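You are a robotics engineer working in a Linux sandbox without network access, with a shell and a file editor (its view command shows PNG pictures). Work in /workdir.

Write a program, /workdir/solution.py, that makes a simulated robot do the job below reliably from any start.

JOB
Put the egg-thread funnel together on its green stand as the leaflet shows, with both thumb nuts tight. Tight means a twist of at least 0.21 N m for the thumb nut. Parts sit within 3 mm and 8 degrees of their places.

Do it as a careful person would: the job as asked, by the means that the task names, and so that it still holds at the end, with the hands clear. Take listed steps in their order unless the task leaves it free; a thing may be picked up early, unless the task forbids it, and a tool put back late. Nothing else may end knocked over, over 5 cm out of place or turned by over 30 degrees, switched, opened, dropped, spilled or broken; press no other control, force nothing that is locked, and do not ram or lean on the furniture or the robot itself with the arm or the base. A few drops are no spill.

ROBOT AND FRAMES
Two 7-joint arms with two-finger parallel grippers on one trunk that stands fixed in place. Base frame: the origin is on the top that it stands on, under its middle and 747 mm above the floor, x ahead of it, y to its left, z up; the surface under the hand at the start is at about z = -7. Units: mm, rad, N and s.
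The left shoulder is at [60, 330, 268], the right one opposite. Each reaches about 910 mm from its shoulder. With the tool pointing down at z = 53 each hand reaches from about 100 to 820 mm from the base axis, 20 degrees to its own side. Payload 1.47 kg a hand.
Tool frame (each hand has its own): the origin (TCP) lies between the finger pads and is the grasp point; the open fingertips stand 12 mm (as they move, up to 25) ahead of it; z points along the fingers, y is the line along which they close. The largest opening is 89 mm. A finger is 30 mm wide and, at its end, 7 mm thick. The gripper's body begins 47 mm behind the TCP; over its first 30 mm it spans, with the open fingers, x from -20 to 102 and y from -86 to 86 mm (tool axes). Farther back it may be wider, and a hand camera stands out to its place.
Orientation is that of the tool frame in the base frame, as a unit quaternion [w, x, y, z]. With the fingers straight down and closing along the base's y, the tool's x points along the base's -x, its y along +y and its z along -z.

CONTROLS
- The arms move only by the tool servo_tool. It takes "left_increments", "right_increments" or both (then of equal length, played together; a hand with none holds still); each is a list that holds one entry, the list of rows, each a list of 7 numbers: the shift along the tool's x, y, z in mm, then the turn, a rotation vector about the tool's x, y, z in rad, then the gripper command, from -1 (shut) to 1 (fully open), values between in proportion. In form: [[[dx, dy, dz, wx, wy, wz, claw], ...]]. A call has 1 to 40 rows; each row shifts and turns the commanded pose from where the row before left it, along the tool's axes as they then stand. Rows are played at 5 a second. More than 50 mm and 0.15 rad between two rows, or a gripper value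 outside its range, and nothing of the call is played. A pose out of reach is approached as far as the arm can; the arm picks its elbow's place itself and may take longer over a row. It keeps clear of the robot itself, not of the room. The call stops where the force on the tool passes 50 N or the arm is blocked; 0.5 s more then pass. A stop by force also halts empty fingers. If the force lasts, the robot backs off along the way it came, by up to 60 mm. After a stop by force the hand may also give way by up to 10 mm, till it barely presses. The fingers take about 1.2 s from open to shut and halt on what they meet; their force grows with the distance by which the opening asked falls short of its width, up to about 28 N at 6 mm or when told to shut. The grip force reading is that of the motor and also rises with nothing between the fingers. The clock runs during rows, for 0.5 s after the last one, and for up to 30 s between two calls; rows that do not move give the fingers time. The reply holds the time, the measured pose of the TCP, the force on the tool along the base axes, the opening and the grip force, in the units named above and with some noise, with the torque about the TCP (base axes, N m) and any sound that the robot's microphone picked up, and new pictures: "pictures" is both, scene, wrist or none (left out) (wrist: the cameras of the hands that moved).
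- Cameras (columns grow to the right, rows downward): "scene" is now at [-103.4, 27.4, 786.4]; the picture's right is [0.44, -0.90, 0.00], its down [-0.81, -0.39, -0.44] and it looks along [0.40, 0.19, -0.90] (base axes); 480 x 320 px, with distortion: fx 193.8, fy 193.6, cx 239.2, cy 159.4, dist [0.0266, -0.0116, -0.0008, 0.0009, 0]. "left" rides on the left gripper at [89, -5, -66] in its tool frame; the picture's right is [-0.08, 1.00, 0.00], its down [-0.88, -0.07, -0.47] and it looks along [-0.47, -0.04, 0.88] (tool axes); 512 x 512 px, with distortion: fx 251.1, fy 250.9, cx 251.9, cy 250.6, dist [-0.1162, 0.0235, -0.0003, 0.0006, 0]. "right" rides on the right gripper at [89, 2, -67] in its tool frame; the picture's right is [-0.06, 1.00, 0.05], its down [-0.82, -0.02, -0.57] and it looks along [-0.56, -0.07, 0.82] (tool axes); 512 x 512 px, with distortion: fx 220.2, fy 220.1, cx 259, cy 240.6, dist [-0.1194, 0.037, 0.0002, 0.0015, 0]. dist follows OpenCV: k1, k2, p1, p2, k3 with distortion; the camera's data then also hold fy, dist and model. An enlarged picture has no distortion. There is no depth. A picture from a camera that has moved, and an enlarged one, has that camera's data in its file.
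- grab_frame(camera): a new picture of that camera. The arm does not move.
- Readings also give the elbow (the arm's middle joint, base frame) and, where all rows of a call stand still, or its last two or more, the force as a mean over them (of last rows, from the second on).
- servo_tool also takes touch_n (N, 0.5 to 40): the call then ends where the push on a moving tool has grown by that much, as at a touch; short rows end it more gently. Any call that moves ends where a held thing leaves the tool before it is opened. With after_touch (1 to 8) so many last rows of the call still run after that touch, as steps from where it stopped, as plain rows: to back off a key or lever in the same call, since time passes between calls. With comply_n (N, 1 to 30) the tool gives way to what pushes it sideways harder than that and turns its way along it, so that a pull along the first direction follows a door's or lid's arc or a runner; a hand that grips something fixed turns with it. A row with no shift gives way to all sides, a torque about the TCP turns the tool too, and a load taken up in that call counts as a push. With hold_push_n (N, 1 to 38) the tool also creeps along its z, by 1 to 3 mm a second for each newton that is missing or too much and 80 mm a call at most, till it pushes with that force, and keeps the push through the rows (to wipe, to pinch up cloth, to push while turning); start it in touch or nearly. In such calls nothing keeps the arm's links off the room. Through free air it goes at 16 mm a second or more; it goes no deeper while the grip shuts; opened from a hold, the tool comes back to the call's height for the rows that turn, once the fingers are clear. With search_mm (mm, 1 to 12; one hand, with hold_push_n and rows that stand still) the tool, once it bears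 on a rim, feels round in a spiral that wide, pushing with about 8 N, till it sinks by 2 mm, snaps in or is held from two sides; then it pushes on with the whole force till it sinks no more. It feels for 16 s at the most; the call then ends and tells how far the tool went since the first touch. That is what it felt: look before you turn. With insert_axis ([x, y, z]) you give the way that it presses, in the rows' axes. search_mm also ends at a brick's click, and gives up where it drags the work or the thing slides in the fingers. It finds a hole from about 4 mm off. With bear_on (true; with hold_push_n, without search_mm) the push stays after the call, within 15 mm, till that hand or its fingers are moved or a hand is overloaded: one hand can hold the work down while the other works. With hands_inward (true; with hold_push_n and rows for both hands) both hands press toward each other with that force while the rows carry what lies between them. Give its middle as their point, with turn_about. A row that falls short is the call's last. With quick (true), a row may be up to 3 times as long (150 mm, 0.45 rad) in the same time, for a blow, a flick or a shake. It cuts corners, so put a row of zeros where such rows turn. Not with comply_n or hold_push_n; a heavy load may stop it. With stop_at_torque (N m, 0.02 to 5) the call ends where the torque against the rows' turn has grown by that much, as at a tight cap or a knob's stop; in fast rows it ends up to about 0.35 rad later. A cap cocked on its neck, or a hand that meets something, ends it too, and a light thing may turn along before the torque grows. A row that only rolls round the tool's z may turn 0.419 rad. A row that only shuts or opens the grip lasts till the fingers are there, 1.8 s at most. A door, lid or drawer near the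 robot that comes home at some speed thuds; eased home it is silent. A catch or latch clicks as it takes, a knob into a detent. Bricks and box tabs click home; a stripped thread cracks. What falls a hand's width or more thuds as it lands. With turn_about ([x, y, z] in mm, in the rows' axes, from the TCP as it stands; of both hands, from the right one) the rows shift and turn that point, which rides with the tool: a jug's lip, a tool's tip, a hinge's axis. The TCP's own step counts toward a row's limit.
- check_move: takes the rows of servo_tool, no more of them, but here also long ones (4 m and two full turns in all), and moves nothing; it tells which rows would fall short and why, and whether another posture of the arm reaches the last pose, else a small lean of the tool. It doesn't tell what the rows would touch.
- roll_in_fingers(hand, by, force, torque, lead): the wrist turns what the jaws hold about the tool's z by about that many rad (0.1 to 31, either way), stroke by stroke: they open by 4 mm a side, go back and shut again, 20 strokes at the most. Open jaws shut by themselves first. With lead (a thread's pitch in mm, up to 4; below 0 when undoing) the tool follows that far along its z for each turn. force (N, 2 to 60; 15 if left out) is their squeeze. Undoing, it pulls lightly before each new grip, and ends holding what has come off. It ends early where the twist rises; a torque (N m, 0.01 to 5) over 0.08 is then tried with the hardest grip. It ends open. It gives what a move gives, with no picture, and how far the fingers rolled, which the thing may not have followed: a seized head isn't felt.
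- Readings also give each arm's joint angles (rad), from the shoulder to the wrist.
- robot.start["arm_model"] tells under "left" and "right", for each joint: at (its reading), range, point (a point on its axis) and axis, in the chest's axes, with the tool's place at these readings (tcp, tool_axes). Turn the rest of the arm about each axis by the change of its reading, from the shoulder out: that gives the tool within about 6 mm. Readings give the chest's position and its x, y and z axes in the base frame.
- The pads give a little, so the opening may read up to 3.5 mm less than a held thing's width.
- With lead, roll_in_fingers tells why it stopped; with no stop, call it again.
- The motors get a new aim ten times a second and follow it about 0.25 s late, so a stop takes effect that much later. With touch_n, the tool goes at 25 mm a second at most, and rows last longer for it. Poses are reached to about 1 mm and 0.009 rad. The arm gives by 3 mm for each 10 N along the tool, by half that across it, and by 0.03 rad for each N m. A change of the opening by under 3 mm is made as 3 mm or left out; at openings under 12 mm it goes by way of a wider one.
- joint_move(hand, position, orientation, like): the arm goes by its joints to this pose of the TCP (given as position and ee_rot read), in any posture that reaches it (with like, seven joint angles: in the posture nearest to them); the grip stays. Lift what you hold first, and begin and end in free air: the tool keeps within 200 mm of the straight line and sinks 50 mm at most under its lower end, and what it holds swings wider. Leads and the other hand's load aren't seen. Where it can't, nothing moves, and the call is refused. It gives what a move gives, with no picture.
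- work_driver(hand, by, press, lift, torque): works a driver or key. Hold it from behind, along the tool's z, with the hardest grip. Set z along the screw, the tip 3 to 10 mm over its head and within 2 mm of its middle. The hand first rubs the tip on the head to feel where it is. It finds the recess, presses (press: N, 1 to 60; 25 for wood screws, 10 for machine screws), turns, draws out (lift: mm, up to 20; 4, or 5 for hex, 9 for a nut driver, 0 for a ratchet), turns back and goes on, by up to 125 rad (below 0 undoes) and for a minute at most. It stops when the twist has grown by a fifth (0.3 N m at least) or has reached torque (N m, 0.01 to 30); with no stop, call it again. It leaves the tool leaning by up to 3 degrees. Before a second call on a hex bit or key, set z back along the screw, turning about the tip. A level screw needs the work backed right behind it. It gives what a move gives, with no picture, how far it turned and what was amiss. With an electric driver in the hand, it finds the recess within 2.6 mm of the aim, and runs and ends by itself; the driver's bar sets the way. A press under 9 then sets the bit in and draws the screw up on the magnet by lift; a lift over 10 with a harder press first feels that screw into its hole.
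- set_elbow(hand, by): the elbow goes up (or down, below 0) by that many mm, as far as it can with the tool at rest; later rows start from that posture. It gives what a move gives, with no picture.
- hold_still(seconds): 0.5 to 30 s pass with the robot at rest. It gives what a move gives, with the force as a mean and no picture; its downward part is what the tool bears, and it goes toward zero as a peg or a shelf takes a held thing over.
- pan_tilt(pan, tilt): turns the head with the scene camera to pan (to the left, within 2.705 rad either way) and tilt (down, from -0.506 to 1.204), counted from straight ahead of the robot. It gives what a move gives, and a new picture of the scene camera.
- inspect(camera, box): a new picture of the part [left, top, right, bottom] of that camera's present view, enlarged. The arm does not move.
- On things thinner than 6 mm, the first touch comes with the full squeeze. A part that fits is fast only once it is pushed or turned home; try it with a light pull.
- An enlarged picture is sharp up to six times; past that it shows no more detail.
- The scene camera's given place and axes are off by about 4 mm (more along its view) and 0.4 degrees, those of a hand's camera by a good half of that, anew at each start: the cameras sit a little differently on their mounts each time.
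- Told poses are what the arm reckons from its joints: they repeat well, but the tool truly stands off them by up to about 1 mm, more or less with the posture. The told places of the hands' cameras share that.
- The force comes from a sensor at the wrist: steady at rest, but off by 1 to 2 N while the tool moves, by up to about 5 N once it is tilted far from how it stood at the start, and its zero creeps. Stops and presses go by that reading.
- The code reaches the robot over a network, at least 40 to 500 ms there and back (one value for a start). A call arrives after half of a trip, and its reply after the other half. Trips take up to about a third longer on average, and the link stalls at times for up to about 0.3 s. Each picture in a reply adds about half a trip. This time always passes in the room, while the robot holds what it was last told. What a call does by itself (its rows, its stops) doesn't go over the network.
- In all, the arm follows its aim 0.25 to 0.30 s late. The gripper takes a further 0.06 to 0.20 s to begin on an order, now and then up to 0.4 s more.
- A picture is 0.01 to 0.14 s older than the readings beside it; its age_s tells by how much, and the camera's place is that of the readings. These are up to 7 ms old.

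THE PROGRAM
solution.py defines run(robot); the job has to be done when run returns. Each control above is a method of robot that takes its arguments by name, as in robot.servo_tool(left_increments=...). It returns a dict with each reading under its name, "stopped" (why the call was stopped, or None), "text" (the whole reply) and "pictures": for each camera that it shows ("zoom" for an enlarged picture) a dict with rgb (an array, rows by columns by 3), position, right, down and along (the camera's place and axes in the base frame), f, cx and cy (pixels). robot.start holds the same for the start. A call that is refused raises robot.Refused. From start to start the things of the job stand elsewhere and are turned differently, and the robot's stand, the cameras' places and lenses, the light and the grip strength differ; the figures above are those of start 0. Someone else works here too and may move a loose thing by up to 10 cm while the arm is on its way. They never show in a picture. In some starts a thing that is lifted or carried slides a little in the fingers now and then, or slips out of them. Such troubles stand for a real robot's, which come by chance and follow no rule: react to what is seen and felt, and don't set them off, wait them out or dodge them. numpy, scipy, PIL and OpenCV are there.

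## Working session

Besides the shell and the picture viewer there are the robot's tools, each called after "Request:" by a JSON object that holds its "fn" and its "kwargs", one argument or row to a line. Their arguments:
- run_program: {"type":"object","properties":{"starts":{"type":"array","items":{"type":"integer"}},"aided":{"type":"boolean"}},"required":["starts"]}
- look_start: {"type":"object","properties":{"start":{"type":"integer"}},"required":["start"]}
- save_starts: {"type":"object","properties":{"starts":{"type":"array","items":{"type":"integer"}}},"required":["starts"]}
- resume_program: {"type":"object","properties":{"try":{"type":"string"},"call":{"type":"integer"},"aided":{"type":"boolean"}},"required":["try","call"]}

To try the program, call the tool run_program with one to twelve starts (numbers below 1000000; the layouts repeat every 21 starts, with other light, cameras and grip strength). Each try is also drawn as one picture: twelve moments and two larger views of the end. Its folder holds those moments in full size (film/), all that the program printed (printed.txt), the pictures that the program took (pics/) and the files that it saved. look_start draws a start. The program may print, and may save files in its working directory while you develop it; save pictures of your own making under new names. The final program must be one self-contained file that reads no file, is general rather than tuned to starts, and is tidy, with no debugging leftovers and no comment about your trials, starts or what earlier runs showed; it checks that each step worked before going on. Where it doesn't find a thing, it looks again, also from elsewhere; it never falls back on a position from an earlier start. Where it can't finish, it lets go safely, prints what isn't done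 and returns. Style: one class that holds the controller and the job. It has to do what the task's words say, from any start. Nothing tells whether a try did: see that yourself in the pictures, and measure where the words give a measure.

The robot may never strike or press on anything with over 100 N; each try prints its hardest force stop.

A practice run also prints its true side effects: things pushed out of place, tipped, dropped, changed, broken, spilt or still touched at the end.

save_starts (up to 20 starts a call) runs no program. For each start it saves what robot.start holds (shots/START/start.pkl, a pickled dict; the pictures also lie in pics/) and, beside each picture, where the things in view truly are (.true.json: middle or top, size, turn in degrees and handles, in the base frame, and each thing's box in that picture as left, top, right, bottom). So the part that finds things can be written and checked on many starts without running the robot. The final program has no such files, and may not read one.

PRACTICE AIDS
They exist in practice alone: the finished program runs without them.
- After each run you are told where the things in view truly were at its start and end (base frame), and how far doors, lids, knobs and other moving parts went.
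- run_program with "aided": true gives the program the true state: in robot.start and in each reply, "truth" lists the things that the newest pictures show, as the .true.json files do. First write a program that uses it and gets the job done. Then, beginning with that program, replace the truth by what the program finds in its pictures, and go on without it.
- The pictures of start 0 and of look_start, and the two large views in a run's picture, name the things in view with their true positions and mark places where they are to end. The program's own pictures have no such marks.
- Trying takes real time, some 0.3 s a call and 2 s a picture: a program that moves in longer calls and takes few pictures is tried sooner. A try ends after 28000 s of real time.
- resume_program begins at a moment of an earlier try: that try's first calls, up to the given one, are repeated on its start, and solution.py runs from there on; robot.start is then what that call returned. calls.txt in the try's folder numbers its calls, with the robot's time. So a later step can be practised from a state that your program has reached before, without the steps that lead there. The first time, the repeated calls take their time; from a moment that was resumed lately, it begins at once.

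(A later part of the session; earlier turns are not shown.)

```bash
cd /workdir && cat src/f_motion.py src/g_find.py
```

```text
class FunnelAssembler:
    """Drives the robot through the job. A step that goes wrong raises RuntimeError and is tried again."""

    def __init__(self, robot):
        self.robot = robot
        self.readings = dict(robot.start)
        self.random = np.random.default_rng(0)
        self.arms = {hand: self.make_arm(hand) for hand in HANDS}
        self.things = []
        self.table = shift(300, 0, 0)
        self.surveyed = False

    def make_arm(self, hand):
        tool = self.tool(hand)
        chain = make_chain(self.readings["arm_model"][hand], np.array(self.readings["chest position"]))
        camera = make_view(hand, self.readings["pictures"][hand])
        return SimpleNamespace(chain=chain, aim=tool, claw=1.0, load=None, grip=None, way_out=None, parks=None,
                               camera=camera, mount=inverse(tool) @ camera.eye, mount_error=shift())

    # Readings and plain moves

    def call(self, control, **arguments):
        try:
            reply = getattr(self.robot, control)(**arguments)
        except self.robot.Refused as refusal:
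            raise RuntimeError(f"{control} was refused: {refusal}") from None
        self.readings.update(reply)
        return reply

    def tool(self, hand):
        pose = shift(*self.readings[hand + "_position"])
        pose[:3, :3] = Rotation.from_quat(np.roll(self.readings[hand + "_ee_rot"], -1)).as_matrix()
        return pose

    def joints(self, hand):
        return np.array(self.readings[hand + "_joint angles"])

    def opening(self, hand):
        return self.readings[hand + "_grip_width"]

    def rows(self, hand, goal, step):
        """Rows that lead in a straight line from the commanded pose to the goal."""
        arm = self.arms[hand]
        change = inverse(arm.aim) @ goal
        offset, angle = change[:3, 3], turn_vector(change)
        count = int(np.clip(np.ceil(max(norm(offset) / step, norm(angle) / 0.1)), 1, 40))
        return [[*(offset @ turn(*angle * k / count)[:3, :3] / count).tolist(), *(angle / count).tolist(), arm.claw]
                for k in range(count)]

    def slide(self, hand, goal, step=20.0, touch=None):
        """Moves the tool straight to the goal. Tells whether it got there rather than stopping at a touch."""
        options = {"touch_n": touch} if touch else {}
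        reply = self.call("servo_tool", **{hand + "_increments": [self.rows(hand, goal, step)]}, **options)
        error = (self.tool(hand) - goal)[:3, 3]
        missed = norm(error) > 4
        self.arms[hand].aim = self.tool(hand) if reply["stopped"] or missed else shift(*0.3 * error) @ goal
        if reply["stopped"] and not (touch and "changed by as much" in reply["stopped"]):
            raise RuntimeError(f"the {hand} hand was stopped: {reply['stopped']}")
        if missed and not reply["stopped"]:
            raise RuntimeError(f"the {hand} hand fell short")
        return not reply["stopped"]

    def set_opening(self, hand, width):
        arm = self.arms[hand]
        arm.claw = float(np.clip(width / 44.4 - 1, -1, 1))
        self.call("servo_tool", **{hand + "_increments": [[[0.0] * 6 + [arm.claw]]]})

    # Keeping clear

    def solids(self, *but):
        """Everything that a hand may meet but the arms, as (shape, pose) pairs."""
        level = self.table[2, 3] if self.surveyed else 0.0
        fixed = [(MAST, shift()), (WALLS, self.table), (GROUND, shift(z=level))]
        fixed += [(ARM_FOOT, shift(*arm.chain.shoulder[:2])) for arm in self.arms.values()]
        held = [arm.load for arm in self.arms.values()]
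        return fixed + [(thing.kind.shape, thing.pose) for thing in self.things
                        if not any(thing is other for other in (*but, *held))]

    def body(self, hand, joints=None):
        """Balls round a whole arm and its hand."""
        inner, outer, tool = arm_balls(self.arms[hand].chain, self.joints(hand) if joints is None else joints)
        tool = self.tool(hand) if joints is None else tool[0]
        return np.vstack([inner[0], outer[0], carried(tool, hand_balls(self.opening(hand)))])

    def gaps(self, hand, joints, balls, solids, other):
        """The clearance of each posture, with these balls on the tool and the other arm's balls where given."""
        inner, outer, tool = arm_balls(self.arms[hand].chain, joints)
        far = np.concatenate([outer, carried(tool, balls)], 1)
        moving = np.concatenate([inner[:, 8:], far], 1)
        gaps = [clearance(moving, solids), ball_clearance(moving, other),
                ball_clearance(far[:, 6:], inner[:, :13]) + 5]
        if not self.surveyed:
            gaps.append(np.min(far[..., 2] - far[..., 3], 1) - TALLEST)
        return np.min(gaps, 0)

    def tool_balls(self, hand):
        """Balls round a hand as it is and round what it holds."""
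        arm = self.arms[hand]
        balls = [finger_balls(self.opening(hand))[::3], palm_balls(self.opening(hand))]
        if arm.load:
            balls.append(carried(arm.grip, as_balls(arm.load.kind)))
        return np.vstack(balls)

    def route(self, hand, goal):
        """Postures that lead from the arm's present one to the goal through free air."""
        chain, start = self.arms[hand].chain, self.joints(hand)
        room = self.tool_balls(hand), self.solids(), self.body(other_hand(hand))
        lifted = [nearest(chain, shift(z=rise) @ forward(chain, end)[3][0], end)
                  for end in (start, goal) for rise in (70, 150, 250)]
        sweep, form, roll = grid(np.arange(-2.4, 1.7, 0.4), range(len(EASY_BENDS)), (start[6], goal[6], 0))
        stops = np.vstack([q for q in lifted if q is not None] + [easy_postures(sweep, *EASY_BENDS[form].T, 0, roll)])
        nodes = np.vstack([start, goal, stops[self.gaps(hand, stops, *room) > 25]])
        lengths = norm((nodes[:, None] - nodes) * JOINT_WEIGHTS) + 0.2

        def free(a, b):
            path = np.linspace(a, b, int(norm((b - a) * JOINT_WEIGHTS) / 0.04) + 3)
            gaps, height = self.gaps(hand, path, *room), forward(chain, path)[3][:, 2, 3]
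            gone = np.linspace(0, 1, len(path)) * norm((b - a) * JOINT_WEIGHTS)
            need = np.minimum(np.minimum(gaps[0] + 50 * gone, gaps[-1] + 50 * gone[::-1]) - 2, 25)
            return np.all(gaps >= need) and height.min() > min(height[0], height[-1]) - 35

        queue, routes = [(0, 0, 0, 0)], {}
        for _ in range(600):
            while queue and queue[0][2] in routes:
                heapq.heappop(queue)
            if not queue or 1 in routes:
                break
            _, length, node, before = heapq.heappop(queue)
            if node == 0 or free(nodes[before], nodes[node]):
                routes[node] = routes.get(before, []) + [node]
                for after, more in enumerate(lengths[node]):
                    heapq.heappush(queue, (length + more + lengths[after, 1] * (after != 1), length + more, after, node))
        if 1 not in routes:
            raise RuntimeError(f"no free way for the {hand} arm")
        return nodes[routes[1]]

    def travel(self, hand, goal):
        """Takes an arm to a posture by its joints, in hops that are short enough to keep to the route."""
        arm = self.arms[hand]
        stops = self.route(hand, goal)
        for a, b in zip(stops, stops[1:]):
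            for joints in np.linspace(a, b, int(np.abs(b - a)[:6].max() / 1.3) + 2)[1:]:
                pose = forward(arm.chain, joints)[3][0]
                reply = self.call("joint_move", hand=hand, position=pose[:3, 3].tolist(), like=joints.tolist(),
                                  orientation=np.roll(Rotation.from_matrix(pose[:3, :3]).as_quat(), 1).tolist())
                arm.aim = self.tool(hand) if reply["stopped"] else pose
                if reply["stopped"]:
                    raise RuntimeError(f"the {hand} arm was stopped: {reply['stopped']}")
                if unlike(arm.chain, self.joints(hand), joints)[0] > 0.8:
                    raise RuntimeError(f"the {hand} arm took another posture")

    def choose_parks(self):
        """Gives each arm postures of rest, first those that are turned as far to its own side as there is room."""
        sweep, form = grid(np.arange(-2.4, 0.5, 0.2), range(3))
        choices = easy_postures(sweep, *EASY_BENDS[form].T)
        for hand, arm in self.arms.items():
            gaps = self.gaps(hand, choices, palm_balls(89), self.solids(), MAST_BALLS)
            order = np.argsort(3 * np.abs(sweep + 1.6) + form - np.minimum(gaps, 45))
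            arm.parks = choices[order[:max(np.sum(gaps > 30), 1)]]
            inner, outer, tool = arm_balls(arm.chain, arm.parks)
            arm.park_balls = np.concatenate([inner, outer, carried(tool, palm_balls(89))], 1)

    def park_gaps(self, hand, joints):
        """How far each park of the other arm is from this one in all of these postures."""
        inner, outer, tool = arm_balls(self.arms[hand].chain, joints)
        busy = np.concatenate([inner, outer, carried(tool, palm_balls(60))], 1)
        return ball_clearance(self.arms[other_hand(hand)].park_balls, busy.reshape(-1, 4))

    def park(self, hand, gaps=0.0):
        """Sends an arm to the best of its parks, given their gaps from the other arm's work."""
        arm = self.arms[hand]
        there = unlike(arm.chain, arm.parks, self.joints(hand)) < 0.3
        merit = np.minimum(gaps, 80) - 0.5 * np.arange(len(arm.parks))
        if not there[np.argmax(merit + 20 * there)]:
            self.travel(hand, arm.parks[np.argmax(merit)])

    # Looking

    def view(self, camera, picture):
        balls = [self.body(hand)[:-2 if hand == camera else None] for hand in HANDS]
        loads = [(arm.load.kind.shape, self.tool(hand) @ arm.grip) for hand, arm in self.arms.items() if arm.load]
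        view = make_view(camera, picture, np.vstack(balls + [MAST_BALLS]), loads)
        if camera in HANDS:
            view.eye = view.eye @ self.arms[camera].mount_error
        return view

    def look(self, hand):
        return self.view(hand, self.call("grab_frame", camera=hand)["pictures"][hand])

    def close_up(self, hand, kind, pose):
        """A view of a thing from where the hand is, enlarged if the thing is small in it."""
        arm = self.arms[hand]
        arm.camera.eye = self.tool(hand) @ arm.mount
        uv = pixels(arm.camera, placed(pose, skin(kind.shape, 10)))
        side = max(1.8 * np.ptp(uv, axis=0).max(), 90)
        if side > 300:
            return self.look(hand)
        corner = np.clip((uv.min(0) + uv.max(0) - side) / 2, 0, arm.camera.size - side)
        reply = self.call("inspect", camera=hand, box=np.r_[corner, corner + side].astype(int).tolist())
        return self.view(hand, reply["pictures"]["zoom"])

    def find_table(self):
        views = [self.view("scene", self.call("pan_tilt", pan=pan, tilt=1.1)["pictures"]["scene"]) for pan in (-0.6, 0.6)]
        for view in views:
            read_colours(view, self.table)
        found = search(TABLE, FLAT, views, shift(325), (225, 500), 1)
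        if not found:
            raise RuntimeError("the table wasn't found")
        self.table = found[0][1] @ turn(z=np.pi * (found[0][1][0, 0] < 0))

    def outlooks(self, hand, spots):
        """Random postures high over the table, their cameras' places, and which of the spots each would show."""
        arm, other = self.arms[hand], self.body(other_hand(hand))
        spans = (-2.4, 1.7), (-1.1, 0.3), (1.3, 2.6), (-0.6, 0.6), (-2.8, 2.8)
        joints = easy_postures(*(self.random.uniform(*span, 900) for span in spans))
        joints = joints[self.gaps(hand, joints, self.tool_balls(hand), self.solids(), other) > 30]
        inner, outer, tools = arm_balls(arm.chain, joints)
        eyes, shows = tools @ arm.mount, []
        for eye, balls in zip(eyes, np.concatenate([inner, outer], 1)):
            (x, y, z), way = local(eye, spots).T, eye[:3, 3] - spots
            shows.append((np.abs(x) < 0.8 * z) & (np.abs(y + 0.3 * z) < 0.5 * z) & (norm(way) < 600)
                         & (unit(way)[:, 2] > 0.72)
                         & ~behind_balls(eye[:3, 3], spots, np.vstack([balls, other[:27], MAST_BALLS]), 8))
        return joints, eyes[:, :3, 3], np.array(shows)

    def survey(self, area, radius):
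        """Views from above, so chosen that each spot within reach in an area shows from two sides."""
        x, y = grid(np.linspace(-390, 390, 27), np.linspace(-625, 625, 43))
        spots = placed(self.table, np.c_[x, y, 0 * x + 8])
        reach = np.min([norm((spots - arm.chain.shoulder)[:, :2]) for arm in self.arms.values()], 0)
        spots = spots[(reach < 680) & (reach > 65) & (norm(local(area, spots)) < radius)]
        worth, views = np.full(len(spots), 3.0), []
        for hand in HANDS:
            self.park(other_hand(hand))
            joints, eyes, shows = self.outlooks(hand, spots)
            shows[:, spots[:, 1] < 0] &= hand == "right"
            while (shows @ worth).max() > 27:
                best = np.argmax(shows @ worth / (3 + norm((joints - self.joints(hand)) * JOINT_WEIGHTS)))
                seen = shows[best].copy()
                shows[norm(eyes - eyes[best]) < 120] &= ~seen
                with suppress(RuntimeError):
                    self.travel(hand, joints[best])
                    views.append(self.look(hand))
                    worth[seen] //= 3
        return views


    # Finding the things

    def of_kind(self, kind):
        return [thing for thing in self.things if thing.kind is kind]

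    def screens(self, *but):
        """Everything that may hide something from a camera but what the views themselves know of."""
        return self.solids(*but)[3:]

    def guesses(self, kind, views, area, reach, count):
        """Scores and rough poses for a kind of thing. The plate rest is mostly hidden under what lies on it."""
        if kind is not REST:
            return [guess for rest in kind.rests for guess in search(kind, rest, views, area, reach, count)]
        under = [shift(z=area[2, 3] - thing.pose[2, 3]) @ thing.pose
                 for thing in self.of_kind(PLATE) + self.of_kind(GASKET)]
        return [(0.5, shift(*np.mean(under, 0)[:3, 3] - pose[:3, 3]) @ pose @ turn(z=yaw) @ shift(x))
                for pose in under for yaw, x in zip(*grid(np.linspace(-0.3, 0.3, 5), (-12, 0, 12)))]

    def candidates(self, kind, views, area, reach, count):
        """Things of a kind that the views show in an area, the likeliest first and none inside a known thing."""
        scene, rated = self.screens(), []
        for score, pose in self.guesses(kind, views, area, reach, count):
            thing = make_thing(kind, pose)
            fit([thing], views, scene, LOOSE if kind is LEAFLET else LEVEL, np.array([0.5, 0.25, 0.1]) * kind.grain)
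            rated.append((score + 2 * thing.support, thing))
        found = []
        for rating, thing in sorted(rated, key=lambda pair: -pair[0]):
            core = np.r_[middle(thing), 0].reshape(1, 1, 4)
            if rating > 1.0 and clearance(core, scene + [(kind.shape, other.pose) for other in found])[0] > 2:
                found.append(thing)
        return found

    def missing(self, kind):
        return sum(entry is kind for entry in INVENTORY) - len(self.of_kind(kind))

    def identify(self, kinds, views, area, reach=(400, 635)):
        """Adds to the known things those of these kinds that are missing and that the views show in an area."""
        for view in views:
            read_colours(view, self.table)
        for shape, pose in self.screens():
            cover(views, shape, pose)
        for kind in filter(self.missing, kinds):
            for thing in self.candidates(kind, views, area, reach, 4 * self.missing(kind))[:self.missing(kind)]:
                self.things.append(thing)
                cover(views, kind.shape, thing.pose)

    def calibrate(self, views, slack):
        """Finds how the cameras sit on the hands from the things in many views."""
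        things = [thing for thing in self.things if thing.kind not in (LEAFLET, REST, SPOUT)]
        errors = fit(things, views, self.screens(*things), slack, (2.5, 1.5, 1), mount_slack=np.repeat((2.5, 0.004), 3))
        for hand, arm in self.arms.items():
            arm.mount_error = arm.mount_error @ errors[hand]

    def settle(self, thing):
        """Puts a thing at the height of the way of resting that it is nearest to."""
        height = thing.pose[2, 3] - self.table[2, 3]
        rest = min(thing.kind.rests, key=lambda rest: abs(rest[2, 3] - height) + 50 * abs(rest - thing.pose)[2, 2])
        thing.pose = levelled(thing.kind, shift(z=rest[2, 3] - height) @ thing.pose)

    def feel_table(self):
        """Takes the table's level by touching it with the fingertips."""
        for spot in self.free_spots():
            hand = HANDS[int(spot[1, 3] < 0)]
            tool = shift(*spot[:3, 3]) @ turn(y=np.pi) @ shift(z=-fingertip(self.opening(hand)))
            found = self.stance(hand, shift(z=np.linspace(0, HOVER, 4)) @ tool, self.solids())
            if found:
                self.go_to(hand, found[0])
                self.arms[hand].way_out = self.arms[hand].aim
                self.slide(hand, shift(z=8) @ tool)
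                if not self.slide(hand, shift(z=-8) @ tool, 1.5, touch=2):
                    self.table[2, 3] += (self.tool(hand) - tool)[2, 3]
                return self.withdraw(hand)

    def take_stock(self):
        """Looks the table over for the things and measures where they are."""
        for hand in HANDS:
            self.slide(hand, shift(z=max(345 - self.tool(hand)[2, 3], 0)) @ self.tool(hand), 40)
            self.set_opening(hand, 30)
        self.find_table()
        self.choose_parks()
        self.table[2, 3] = -5
        views = self.survey(self.table, 1000)
        self.identify((LEAFLET, STAND, GASKET, FUNNEL, PLATE, RACK, PAN, SIEVE, LID), views, self.table)
        self.calibrate(views, LEVEL)
        self.table[2, 3] = np.median([thing.pose[2, 3] for thing in self.things if thing.kind.rests[-1] is FLAT])
        self.identify((REST, NUT, SPOUT), views, self.table)
        self.surveyed = True
        self.feel_table()
        for thing in self.things[1:]:
            self.settle(thing)
        self.calibrate(views, RESTING)

    def find_again(self, kind, area):
        """Looks for a missing thing, first round where it was and then all over the table."""
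        area = shift(*area[:2, 3], self.table[2, 3])
        for place, radius, reach in ((area, 150, (140, 140)), (self.table, 1000, (400, 635))):
            known = len(self.things)
            self.identify([kind], self.survey(place, radius), place, reach)
            if len(self.things) > known:
                return self.settle(self.things[-1])
        raise RuntimeError(f"the {kind.name} wasn't found")
```

```bash
cd /workdir && cat src/h_plan.py src/i_work.py src/z_run.py
```

```text
    # Planning

    def stance(self, hand, path, solids):
        """The easiest clear postures along a straight path of tool poses and their cost, or None."""
        chain = self.arms[hand].chain
        joints = postures(chain, path[0])
        joints = joints[np.argsort(strain(chain, joints))[:60]]
        if not len(joints):
            return None
        column = self.arms[other_hand(hand)].park_balls[0, :8]
        gaps = self.gaps(hand, joints, palm_balls(60)[6:], solids, column)
        costs = strain(chain, joints) + 15 / np.maximum(gaps, 1)
        for first in joints[np.argsort(costs + 1000 * (gaps < 6))[:min(np.sum(gaps >= 6), 9):3]]:
            way = [first]
            for pose in path[1:]:
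                way.append(nearest(chain, pose, way[-1]) if way[-1] is not None else None)
            if way[-1] is not None and np.abs(np.diff(way, axis=0)).max() < 0.5:
                way = np.array(way)
                gap = min(self.gaps(hand, way, palm_balls(60)[6:], solids, column).min(), self.park_gaps(hand, way).max())
                stretch = 3 * max(1.1 - way[:, 3].min(), 0) + max(norm(path[0, :2, 3] - chain.shoulder[:2]) - 420, 0) / 100
                if gap >= 6:
                    return way, strain(chain, way).max() + 15 / gap + stretch
        return None

    def grasps(self, thing):
        """Ways to pick a thing up, roughly the best first."""
        grip, solids = thing.kind.grip, self.solids(thing)
        poses, costs = holds(grip)
        tools = thing.pose @ poses
        fits = clearance(carried(poses, finger_balls(grip.width + 1)), [(thing.kind.shape, FLAT)]) > -0.5
        fits &= (tools[:, 2, 2] < -0.4) & (np.abs(tools[:, 2, 1]) < 0.3)
        poses, costs, tools = poses[fits], costs[fits], tools[fits]
        choices = []
        for opening, narrow in ((grip.width + 16, 0), (grip.width + 8, 1.5)):
            balls = np.vstack([finger_balls(opening), finger_balls(grip.width), palm_balls(opening) + (0, 0, 0, 3)])
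            gaps = clearance(carried(tools, balls), solids)
            sideways = clearance(carried(tools, balls), solids[:2] + solids[3:])
            choices += [(costs[i] + narrow + 5 / sideways[i], i, opening, balls) for i in np.flatnonzero(gaps > 1.2)]
        for cost, i, opening, balls in sorted(choices, key=lambda choice: choice[0]):
            load = carried(inverse(poses[i]), as_balls(thing.kind))
            for way in (UP, unit(UP - tools[i, :3, 2]), -tools[i, :3, 2]):
                path = shift(*np.outer(way, np.linspace(0, HOVER, 10))) @ tools[i]
                if clearance(carried(path[1:], balls), solids).min() > 2 and clearance(carried(path[1:], load), solids).min() > -1.5:
                    for hand in HANDS:
                        found = self.stance(hand, path[::3], solids)
                        tried = sum(hand == other and np.abs(hold - poses[i])[:3, :3].max() < 0.2 for other, hold in thing.failed)
                        if found:
                            yield Move(hand, poses[i], thing.pose, opening, way * HOVER, found[0], cost + found[1] + 1.5 * tried)
                    break

    def placing(self, thing, hand, hold, seats, entry, drop):
        """The best way to bring a thing that is held like this down to one of these seats, or None."""
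        width, solids = thing.kind.grip.width, self.solids(thing)
        opening = width + (6 if thing.kind is SPOUT else 14)
        balls = np.vstack([finger_balls(opening), finger_balls(thing.kind.grip.squeezed or width), palm_balls(opening) + (0, 0, 0, 3)])
        rises = np.arange(0, drop + 0.1, 1.5)
        gaps = clearance(carried((shift(z=rises)[:, None] @ seats @ hold).reshape(-1, 4, 4), balls), solids).reshape(len(rises), -1)
        best = None
        for seat, column in zip(seats, gaps.T):
            if column.max() > 0.7:
                low = np.argmax(column > 0.7)
                path = shift(z=np.linspace(rises[low], entry + CLEAR, 7)) @ seat @ hold
                found = clearance(carried(path, balls), solids).min() > 0.5 and self.stance(hand, path[::3], solids)
                cost = found and found[1] + rises[low] / 6 + 0.1 * found[0][0, 6] ** 2
                if found and (best is None or cost < best.cost):
                    best = Move(hand, hold, seat, opening, rises[low] * UP, found[0], cost)
        return best

    def seats(self, step):
        """The poses in which a step's part may sit on its host."""
        yaws = np.linspace(0, 2 * np.pi, 16 if is_round(step.kind) else 2, False)
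        return self.of_kind(step.host)[0].pose @ step.seat @ turn(z=yaws)

    def seating(self, thing, hand, hold, step):
        """The best way to seat a part that is held like this, or None. A nut must lie on the tool's axis."""
        if step.kind is NUT and (hold[2, 2] > -0.995 or norm(hold[:2, 3]) > 3):
            return None
        return self.placing(thing, hand, hold, self.seats(step), step.entry, step.drop)

    def direct_grasp(self, thing, step, choices=4):
        """The best way to pick a part up from which it can go straight to its seat, or None."""
        plans = []
        for grasp in islice(self.grasps(thing), 60):
            seating = self.seating(thing, grasp.hand, grasp.hold, step)
            if seating:
                plans.append(grasp._replace(cost=grasp.cost + seating.cost))
            if len(plans) == choices:
                break
        return min(plans, key=lambda plan: plan.cost, default=None)

    def free_spots(self, *but):
        """Poses on the table that are far from everything and easy to reach, the best first."""
        x, y = grid(np.arange(-360, 361, 30), np.arange(-570, 571, 30))
        spots = self.table @ shift(x, y)
        room = clearance(carried(spots, np.array([(0, 0, 10, 0)])), self.solids(*but)[:2] + self.screens(*but), 130)
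        reach = np.array([norm((spots[:, :3, 3] - arm.chain.shoulder)[:, :2]) for arm in self.arms.values()])
        merit = room - 0.5 * np.abs(reach.min(0) - 370) - 0.2 * np.maximum(reach.max(0) - 650, 0)
        chosen = []
        for i in np.argsort(-merit)[:150]:
            if room[i] > 45 and all(norm((spots[i] - spot)[:3, 3]) > 100 for spot in chosen):
                chosen.append(spots[i])
        return chosen[:5]

    def laying_down(self, thing, hand, hold, step=None):
        """A way to lay a held thing on the table, where given so that a new grip serves the step, or None."""
        solids = self.solids(thing)
        for spot in self.free_spots(thing):
            options = []
            for yaw in np.linspace(0, 2 * np.pi, 8, False):
                pose = spot @ turn(z=yaw) @ thing.kind.rests[0]
                if clearance(carried(pose[None], as_balls(thing.kind)), solids[:2] + solids[3:])[0] > 20:
                    rolls = np.linspace(0, 2 * np.pi, 8 if thing.kind is SPOUT else 1, False)
                    options.append(self.placing(thing, hand, hold, pose @ turn(z=rolls), 0, 4))
            for move in sorted(filter(None, options), key=lambda move: move.cost)[:3]:
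                moved, thing.pose = thing.pose, levelled(thing.kind, move.pose)
                serves = step is None or self.direct_grasp(thing, step, 1)
                thing.pose = moved
                if serves:
                    return move
        return None

    def plan_grasp(self, thing, step):
        """A way to pick a part up, for its seat if that can be done and else for laying it down elsewhere."""
        grasp = self.direct_grasp(thing, step)
        if grasp is None or grasp.cost > 12:
            for other in sorted(islice(self.grasps(thing), 8), key=lambda move: move.cost):
                if (grasp is None or other.cost < grasp.cost - 9) and self.laying_down(thing, other.hand, other.hold, step):
                    return other, False
        if grasp is None:
            raise RuntimeError(f"no grip for the {thing.kind.name}")
        return grasp, True


    # Handling

    def go_to(self, hand, joints):
        """Makes room for an arm's work in these postures and takes it to the last of them."""
        self.park(other_hand(hand), self.park_gaps(hand, joints))
        self.travel(hand, joints[-1])

    def withdraw(self, hand):
        """Takes a hand back out of where it has reached in."""
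        arm = self.arms[hand]
        if arm.way_out is not None:
            self.slide(hand, arm.way_out, 15)
            arm.way_out = None

    def can_slide(self, hand, goal):
        """Whether a straight way to the goal is clear for the arm, the hand and its load."""
        arm, way = self.arms[hand], [self.joints(hand)]
        for pose in shift(*np.outer((arm.aim - goal)[:3, 3], np.linspace(0.75, 0, 4))) @ goal:
            way.append(nearest(arm.chain, pose, way[-1]))
            if way[-1] is None or np.abs(way[-1] - way[-2]).max() > 0.5:
                return False
        room = self.tool_balls(hand), self.solids(), self.body(other_hand(hand))
        return self.gaps(hand, np.array(way[1:]), *room).min() > 5

    def check_hold(self, hand):
        """Makes sure that the load is still between the fingers."""
        arm = self.arms[hand]
        thing, grip = arm.load, arm.load.kind.grip
        if not -3.5 < self.opening(hand) - (grip.squeezed or grip.width) < 3:
            arm.load, thing.pose, thing.lost = None, self.tool(hand) @ arm.grip, True
            raise RuntimeError(f"the {thing.kind.name} isn't in the fingers")

    def sight(self, thing, views):
        """Measures where a loose thing lies. One that isn't there any more is looked for."""
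        slack = RESTING if thing.pose[2, 2] > 0.999 or thing.pose[2, 2] < 0.5 else LOOSE * (1, 1, 0.3, 1, 1, 1)
        before = thing.pose
        fit([thing], views, self.screens(thing), slack, np.array([0.35, 0.2, 0.1, 0.05]) * thing.kind.grain)
        thing.pose = levelled(thing.kind, thing.pose)
        if thing.support < 0.35:
            thing.pose, thing.lost = before, True
            raise RuntimeError(f"the {thing.kind.name} isn't where it was")

    def pick(self, thing, grasp):
        """Picks a thing up, with a look at it from afar and one from close by."""
        hand, arm, grip = grasp.hand, self.arms[grasp.hand], thing.kind.grip
        self.set_opening(hand, grasp.opening)
        self.go_to(hand, grasp.joints)
        arm.way_out = arm.aim
        self.sight(thing, [self.close_up(hand, thing.kind, thing.pose)])
        self.slide(hand, shift(*0.3 * grasp.way) @ thing.pose @ grasp.hold)
        self.sight(thing, [self.close_up(hand, thing.kind, thing.pose)])
        tool = thing.pose @ grasp.hold
        self.slide(hand, shift(*0.25 * grasp.way) @ tool)
        if not self.slide(hand, tool, 4, touch=4) and norm((self.tool(hand) - tool)[:3, 3]) > 2.5:
            raise RuntimeError(f"the fingers met something at the {thing.kind.name}")
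        self.set_opening(hand, grip.squeezed)
        arm.load, arm.grip = thing, inverse(self.tool(hand)) @ thing.pose
        arm.grip[1, 3] = inverse(grasp.hold)[1, 3]
        arm.way_out = shift(*grasp.way) @ arm.aim
        self.check_hold(hand)
        self.slide(hand, shift(*0.2 * grasp.way) @ arm.aim, 6)
        self.withdraw(hand)
        self.check_hold(hand)

    def sight_load(self, hand, view):
        """Measures how the load sits in the fingers."""
        arm = self.arms[hand]
        tool = view.eye @ inverse(arm.mount @ arm.mount_error)
        held = make_thing(as_held(arm.load.kind), tool @ arm.grip)
        bare = SimpleNamespace(**dict(vars(view), loads=[]))
        fit([held], [bare], [], HELD, np.array([0.35, 0.2, 0.1, 0.05]) * held.kind.grain, tool[:3, :3])
        arm.grip, arm.load.support = inverse(tool) @ held.pose, held.support

    def sight_host(self, host, views):
        """Measures where a part of the assembly is, and with it the whole."""
        before = host.pose
        fit([host], views, self.screens(host), STANDING, (3, 1.5, 0.8, 0.4))
        for thing in self.things:
            if thing is not host and (thing.seated or thing.kind is STAND):
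                thing.pose = host.pose @ inverse(before) @ thing.pose

    def side_views(self, hand, aside):
        """Views past the load from both sides of where the hand is."""
        centre, views = self.arms[hand].aim, []
        across = unit(centre[:3, 1] * (1, 1, 0))
        for side in (aside, -aside):
            for goal in shift(*side * across[:2], np.array([0, 40])) @ centre:
                if self.can_slide(hand, goal):
                    self.slide(hand, goal, 25)
                    views.append(self.look(hand))
                    self.slide(hand, centre, 25)
                    break
        return views or [self.look(hand)]

    def let_go(self, hand, opening):
        arm = self.arms[hand]
        arm.load.pose, arm.load = self.tool(hand) @ arm.grip, None
        self.set_opening(hand, opening)

    def lay_down(self, move):
        """Lays the load on the table."""
        hand, arm = move.hand, self.arms[move.hand]
        thing = arm.load
        self.go_to(hand, move.joints)
        self.check_hold(hand)
        self.sight_load(hand, self.close_up(hand, thing.kind, self.tool(hand) @ arm.grip))
        tool, arm.way_out = move.pose @ inverse(arm.grip), shift(z=40) @ arm.aim
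        self.slide(hand, shift(z=8) @ tool)
        self.slide(hand, shift(z=-3) @ tool, 3, touch=2)
        self.let_go(hand, move.opening)
        self.settle(thing)
        self.withdraw(hand)

    def seat(self, move, step):
        """Brings the load over its seat, measures both and lowers it."""
        hand, arm = move.hand, self.arms[move.hand]
        thing, host = arm.load, self.of_kind(step.host)[0]
        on_host = inverse(host.pose) @ move.pose
        self.go_to(hand, move.joints)
        self.check_hold(hand)
        self.sight_load(hand, self.close_up(hand, thing.kind, self.tool(hand) @ arm.grip))
        self.sight_host(host, self.side_views(hand, 30 if is_round(thing.kind) else 70))
        seat = host.pose @ on_host
        tool = seat @ inverse(arm.grip)
        arm.way_out = shift(z=step.entry + CLEAR) @ tool
        self.slide(hand, shift(z=step.entry + 6) @ tool, 12)
        self.slide(hand, shift(z=move.way[2] or -1.5) @ tool, 2.5, touch=3)
        short = (self.tool(hand) - tool)[2, 3]
        if short > step.drop + 1:
            raise RuntimeError(f"the {thing.kind.name} stopped {short:.0f} mm above its seat")
        if step.kind is NUT:
            self.screw(hand, tool)
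        self.let_go(hand, move.opening)
        arm.way_out = shift(z=60) @ arm.aim
        self.withdraw(hand)
        thing.pose = seat
        self.check_seat(hand, thing, host)

    def screw(self, hand, tool):
        arm = self.arms[hand]
        for _ in range(5):
            reply = self.call("roll_in_fingers", hand=hand, by=31, force=15, torque=0.3, lead=1.25)
            arm.aim = self.tool(hand)
            print(reply["stopped"], reply["text"].split("\n")[-4:], (self.tool(hand) - tool)[:3, 3], self.joints(hand))
            if reply["stopped"]:
                break

    def check_seat(self, hand, thing, host):
        """Looks whether a part sits in its place."""
        on_host = inverse(host.pose) @ thing.pose
        views = [self.look(hand)]
        self.sight_host(host, views)
        thing.pose = seat = host.pose @ on_host
        if is_round(thing.kind):
            views = [self.close_up(hand, thing.kind, seat)]
        fit([thing], views, self.screens(thing), SEATED, (2, 1, 0.5))
        thing.seated = True

    def do_step(self, step):
        """Makes one try at a step, from whatever state the last one left."""
        lost = [thing for thing in self.things if thing.lost]
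        self.things = [thing for thing in self.things if not thing.lost]
        for thing in lost:
            self.find_again(thing.kind, thing.pose)
        hand = next((hand for hand in HANDS if self.arms[hand].load), None)
        if hand is None:
            loose = [thing for thing in self.of_kind(step.kind) if not thing.seated]
            thing = min(loose, key=lambda thing: len(thing.failed))
            grasp, _ = self.plan_grasp(thing, step)
            thing.failed.append((grasp.hand, grasp.hold))
            self.pick(thing, grasp)
            hand = grasp.hand
        thing, hold = self.arms[hand].load, inverse(self.arms[hand].grip)
        move = self.seating(thing, hand, hold, step)
        if move:
            return self.seat(move, step)
        move = self.laying_down(thing, hand, hold, step) or self.laying_down(thing, hand, hold)
        self.lay_down(move)
        self.do_step(step)

    def assemble(self):
        self.take_stock()
        for step in STEPS:
            for _ in range(3):
                try:
                    self.do_step(step)
                    break
                except RuntimeError as trouble:
                    print(trouble)
                    for hand in HANDS:
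                        self.withdraw(hand)
            else:
                return
        for hand in HANDS:
            self.park(hand)


def run(robot):
    FunnelAssembler(robot).assemble()
```

```bash
cd /workdir; cat dev/dbg.py; cat dev/replay.py; cat dev/e8.py; ls runs dev dev/worlds; cat sub.py
```

```text
def run(robot):
    import pickle,time,traceback,copy
    np.set_printoptions(precision=1,suppress=True,linewidth=200)
    job=FunnelAssembler(robot); truth={}; log=open('log.txt','w'); n=[0]; shots=[0]; fits=[]
    NAME={'funnel':'copper funnel','spout':'brass spout','sieve':'yolk sieve','lid':'funnel lid','stand':'funnel stand'}
    def say(*a): print(n[0],*a,file=log,flush=True)
    call=job.call
    def spy(control,**a):
        r=call(control,**a); n[0]+=1
        if r.get('truth') is not None and r.get('pictures'): truth['now']=r['truth']
        if r.get('stopped'): say('  STOP',control,r['stopped'][:200])
        for line in (r.get('text') or '').split('\n'):
            if 'out of reach' in line: say('  SHORT',line[:250])
            if 'sound' in line or 'heard' in line or 'microphone' in line: say('  SOUND',line[:150])
        return r
    job.call=spy
    def err(th):
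        tr=[t for t in truth.get('now',[]) if t['name']==NAME.get(th.kind.name,th.kind.name)]
        if not tr: return ''
        t=min(tr,key=lambda t:norm(middle(th)-t['centre']))
        return 'err %s tilt %.1f/%s'%(middle(th)-t['centre'],np.degrees(np.arccos(min(th.pose[2,2],1))),t['tilt'])
    view=job.view
    def spy_view(camera,picture):
        v=view(camera,picture); v.file=shots[0]; shots[0]+=1; v.truth=truth.get('now'); return v
    job.view=spy_view
    def plain_shape(sh): return [tuple(b) for b in sh]
    def state():
        idx=lambda t:next(i for i,o in enumerate(job.things) if o is t)
        return dict(things=[(t.kind.name,t.pose.copy(),t.seated,list(t.failed)) for t in job.things],table=job.table.copy(),readings={k:v for k,v in job.readings.items() if k not in('pictures','truth')},
          arms={h:dict(aim=a.aim,claw=a.claw,grip=a.grip,load=idx(a.load) if a.load else None,mount_error=a.mount_error,way_out=a.way_out) for h,a in job.arms.items()},truth=truth.get('now'))
    states={}
    plain=globals()['fit']
    def spy_fit(things,views,scene,slack,spreads,*a,**k):
        before=things[0].pose.copy(); m0=middle(things[0]); r=plain(things,views,scene,slack,spreads,*a,**k); th=things[0]
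        if job.surveyed and len(things)==1:
            import sys
            who=sys._getframe(1).f_code.co_name
            fits.append(dict(n=n[0],who=who,name=th.kind.name,shape=plain_shape(th.kind.shape),before=before,after=th.pose.copy(),support=th.support,scene=[(plain_shape(sh),P) for sh,P in scene],slack=slack,spreads=spreads,rest=a,
                views=[dict({k:x for k,x in vars(v).items() if k not in('tone','hue','free','loads')},loads=[(plain_shape(sh),P) for sh,P in v.loads]) for v in views]))
            say('  fit',who,th.kind.name,'sup %.2f'%th.support,'moved',middle(th)-m0,np.degrees(turn_vector(th.pose@inverse(before))),err(th))
        return r
    globals()['fit']=spy_fit
    def wrap(name,info):
        f=getattr(job,name)
        def g(*a,**k):
            say(name,info(*a),'t %.0f'%job.readings['clock']); states[(n[0],name)]=state()
            try: return f(*a,**k)
            except RuntimeError as e: say('  ERROR',name,e); states[(n[0],'error')]=state(); raise
        setattr(job,name,g)
    pit=lambda T:'p%.0f'%np.degrees(np.arcsin(np.clip(T[2,0],-1,1)))
    wrap('pick',lambda t,g:'%s %s %s %s c%.1f'%(t.kind.name,middle(t),g.hand,pit(t.pose@g.hold),g.cost))
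    wrap('seat',lambda m,s:'%s %s ^%.0f'%(s.kind.name,pit(m.pose@m.hold),m.way[2]))
    wrap('lay_down',lambda m:m.pose[:3,3])
    wrap('feel_table',lambda:job.table[2,3])
    wrap('calibrate',lambda *a:job.table[2,3])
    wrap('do_step',lambda s:s.kind.name)
    wrap('let_go',lambda h,o:job.opening(h))
    try: job.assemble()
    except Exception: print(traceback.format_exc()[-1500:]); say(traceback.format_exc())
    pickle.dump(dict(states=states,fits=fits),open('dbg.pkl','wb'))
    print('calls',n[0],'clock',job.readings['clock'])
exec(open('/workdir/dev/fake.py').read())
from PIL import Image
K={k.name:k for k in INVENTORY}
def load_run(run): return pickle.load(open(f'/workdir/runs/{run}/dbg.pkl','rb'))
def job_at(run,key):
    D=load_run(run); S=D['states'][key]; s=int(run.split('start')[1].split('_')[0])%21
    f=Fake(s if s<20 else 0); f.st.update(S['readings']); job=FunnelAssembler(f); job.readings.update(S['readings']); job.table=S['table']; job.surveyed=True; job.choose_parks()
    for n,P,seated,failed in S['things']:
        t=make_thing(K[n],P); t.seated=seated; t.failed=failed; job.things.append(t)
    for h,a in S['arms'].items():
        vars(job.arms[h]).update(a); job.arms[h].load=None if a['load'] is None else job.things[a['load']]
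    job.truth=S['truth']; return job
def bands(sh): return [Band(*b) for b in sh]
def get_view(run,m):
    v=SimpleNamespace(**m); v.loads=[(bands(sh),P) for sh,P in m['loads']]
    v.rgb=np.asarray(Image.open(sorted(glob.glob(f'/workdir/runs/{run}/pics/*.png'),key=lambda f:int(os.path.basename(f).split('_')[0]))[3+m['file']]).convert('RGB'))
    v.tone=make_view(v.camera,dict(rgb=v.rgb,position=[0,0,0],right=[1,0,0],down=[0,1,0],along=[0,0,1],f=1,cx=0,cy=0)).tone; v.hue=v.free=None; return v
def get_fit(run,F):
    return K[F['name']]._replace(shape=bands(F['shape'])),[get_view(run,m) for m in F['views']],[(bands(sh),P) for sh,P in F['scene']]
def overlay(v,kind,pose,scene,col=(0,255,255),im=None,gain=1.3):
    im=np.clip(v.rgb[:,:,::-1]*gain,0,255).astype(np.uint8) if im is None else im
    im=np.ascontiguousarray(im); draw(im,v,visible_edges(v,make_thing(kind,pose),scene)[0],col,r=0.9); return im


def run(robot):
    import pickle
    chain=make_chain(MODEL['right'],np.array(CHEST)); rng=np.random.default_rng(0); out=[]
    now=np.array(robot.start['right_joint angles'])
    def jm(q):
        nonlocal now
        pose=forward(chain,q)[3][0]
        try:
            r=robot.joint_move(hand='right',position=pose[:3,3].tolist(),orientation=np.roll(Rotation.from_matrix(pose[:3,:3]).as_quat(),1).tolist(),like=q.tolist())
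            got=np.array(r['right_joint angles']); out.append((now,q,got)); now=got
        except robot.Refused as e: out.append((now,q,None))
    jm(now+[0,-0.3,0,-0.4,-0.3,0.1,0]); jm(now+[-0.5,-0.1,0,-0.3,-0.3,0.1,0])
    lo=np.array([-0.8,-0.9,-0.5,1.5,-2.9,-1.2,-2.9]); hi=np.array([0.6,0.1,0.5,2.3,2.9,1.8,2.9])
    while len(out)<110:
        q=np.clip(now+rng.uniform(-1,1,7)*[0.6,0.4,0.3,0.4,1.6,1.3,2.2]*rng.choice([0.5,1]),lo,hi)
        T=forward(chain,np.linspace(now,q,15))[3]
        if T[:,2,3].min()>min(380,T[0,2,3]-1) and T[:,2,3].min()>min(T[0,2,3],T[-1,2,3])-30: jm(q)
    pickle.dump(out,open('hops.pkl','wb'))
dev:
base.py
dbg.py
dims.py
e1.py
e2.py
e3.py
e4.py
e5.py
e6.py
e7.py
e8.py
fake.py
kin.py
layouts.py
lib.py
meas.py
replay.py
showfit.py
t1.py
t10.py
t11.py
t2.py
t3.py
t4.py
t5.py
t6.py
t7.py
t8.py
t9.py
util.py
vis.py
worlds

dev/worlds:
world0.pkl
world1.pkl
world10.pkl
world11.pkl
world12.pkl
world13.pkl
world14.pkl
world15.pkl
world16.pkl
world17.pkl
world18.pkl
world19.pkl
world2.pkl
world3.pkl
world4.pkl
world5.pkl
world6.pkl
world7.pkl
world8.pkl
world9.pkl

runs:
002_start1
003_start1
004_start1
006_start1
007_start1
008_start1
009_start1
010_start1
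011_start10
011_start14
012_start0
012_start1
012_start2
012_start3
012_start4
012_start5
012_start6
012_start7
012_start8
012_start9
013_start10
013_start11
013_start12
013_start13
013_start14
013_start15
013_start16
013_start17
013_start18
013_start19
014_start1
014_start2
014_start5
014_start9
015_start1
015_start2
015_start5
015_start9
016_start9
017_start9
018_start9
019_start1
019_start2
019_start5
019_start9
020_start2
021_start9
022_start9
023_start9
def sub(f,a,b,n=1):
    f='/workdir/'+f; s=open(f).read(); assert s.count(a)>=1,(f,a); open(f,'w').write(s.replace(a,b) if n==0 else s.replace(a,b,n))
```

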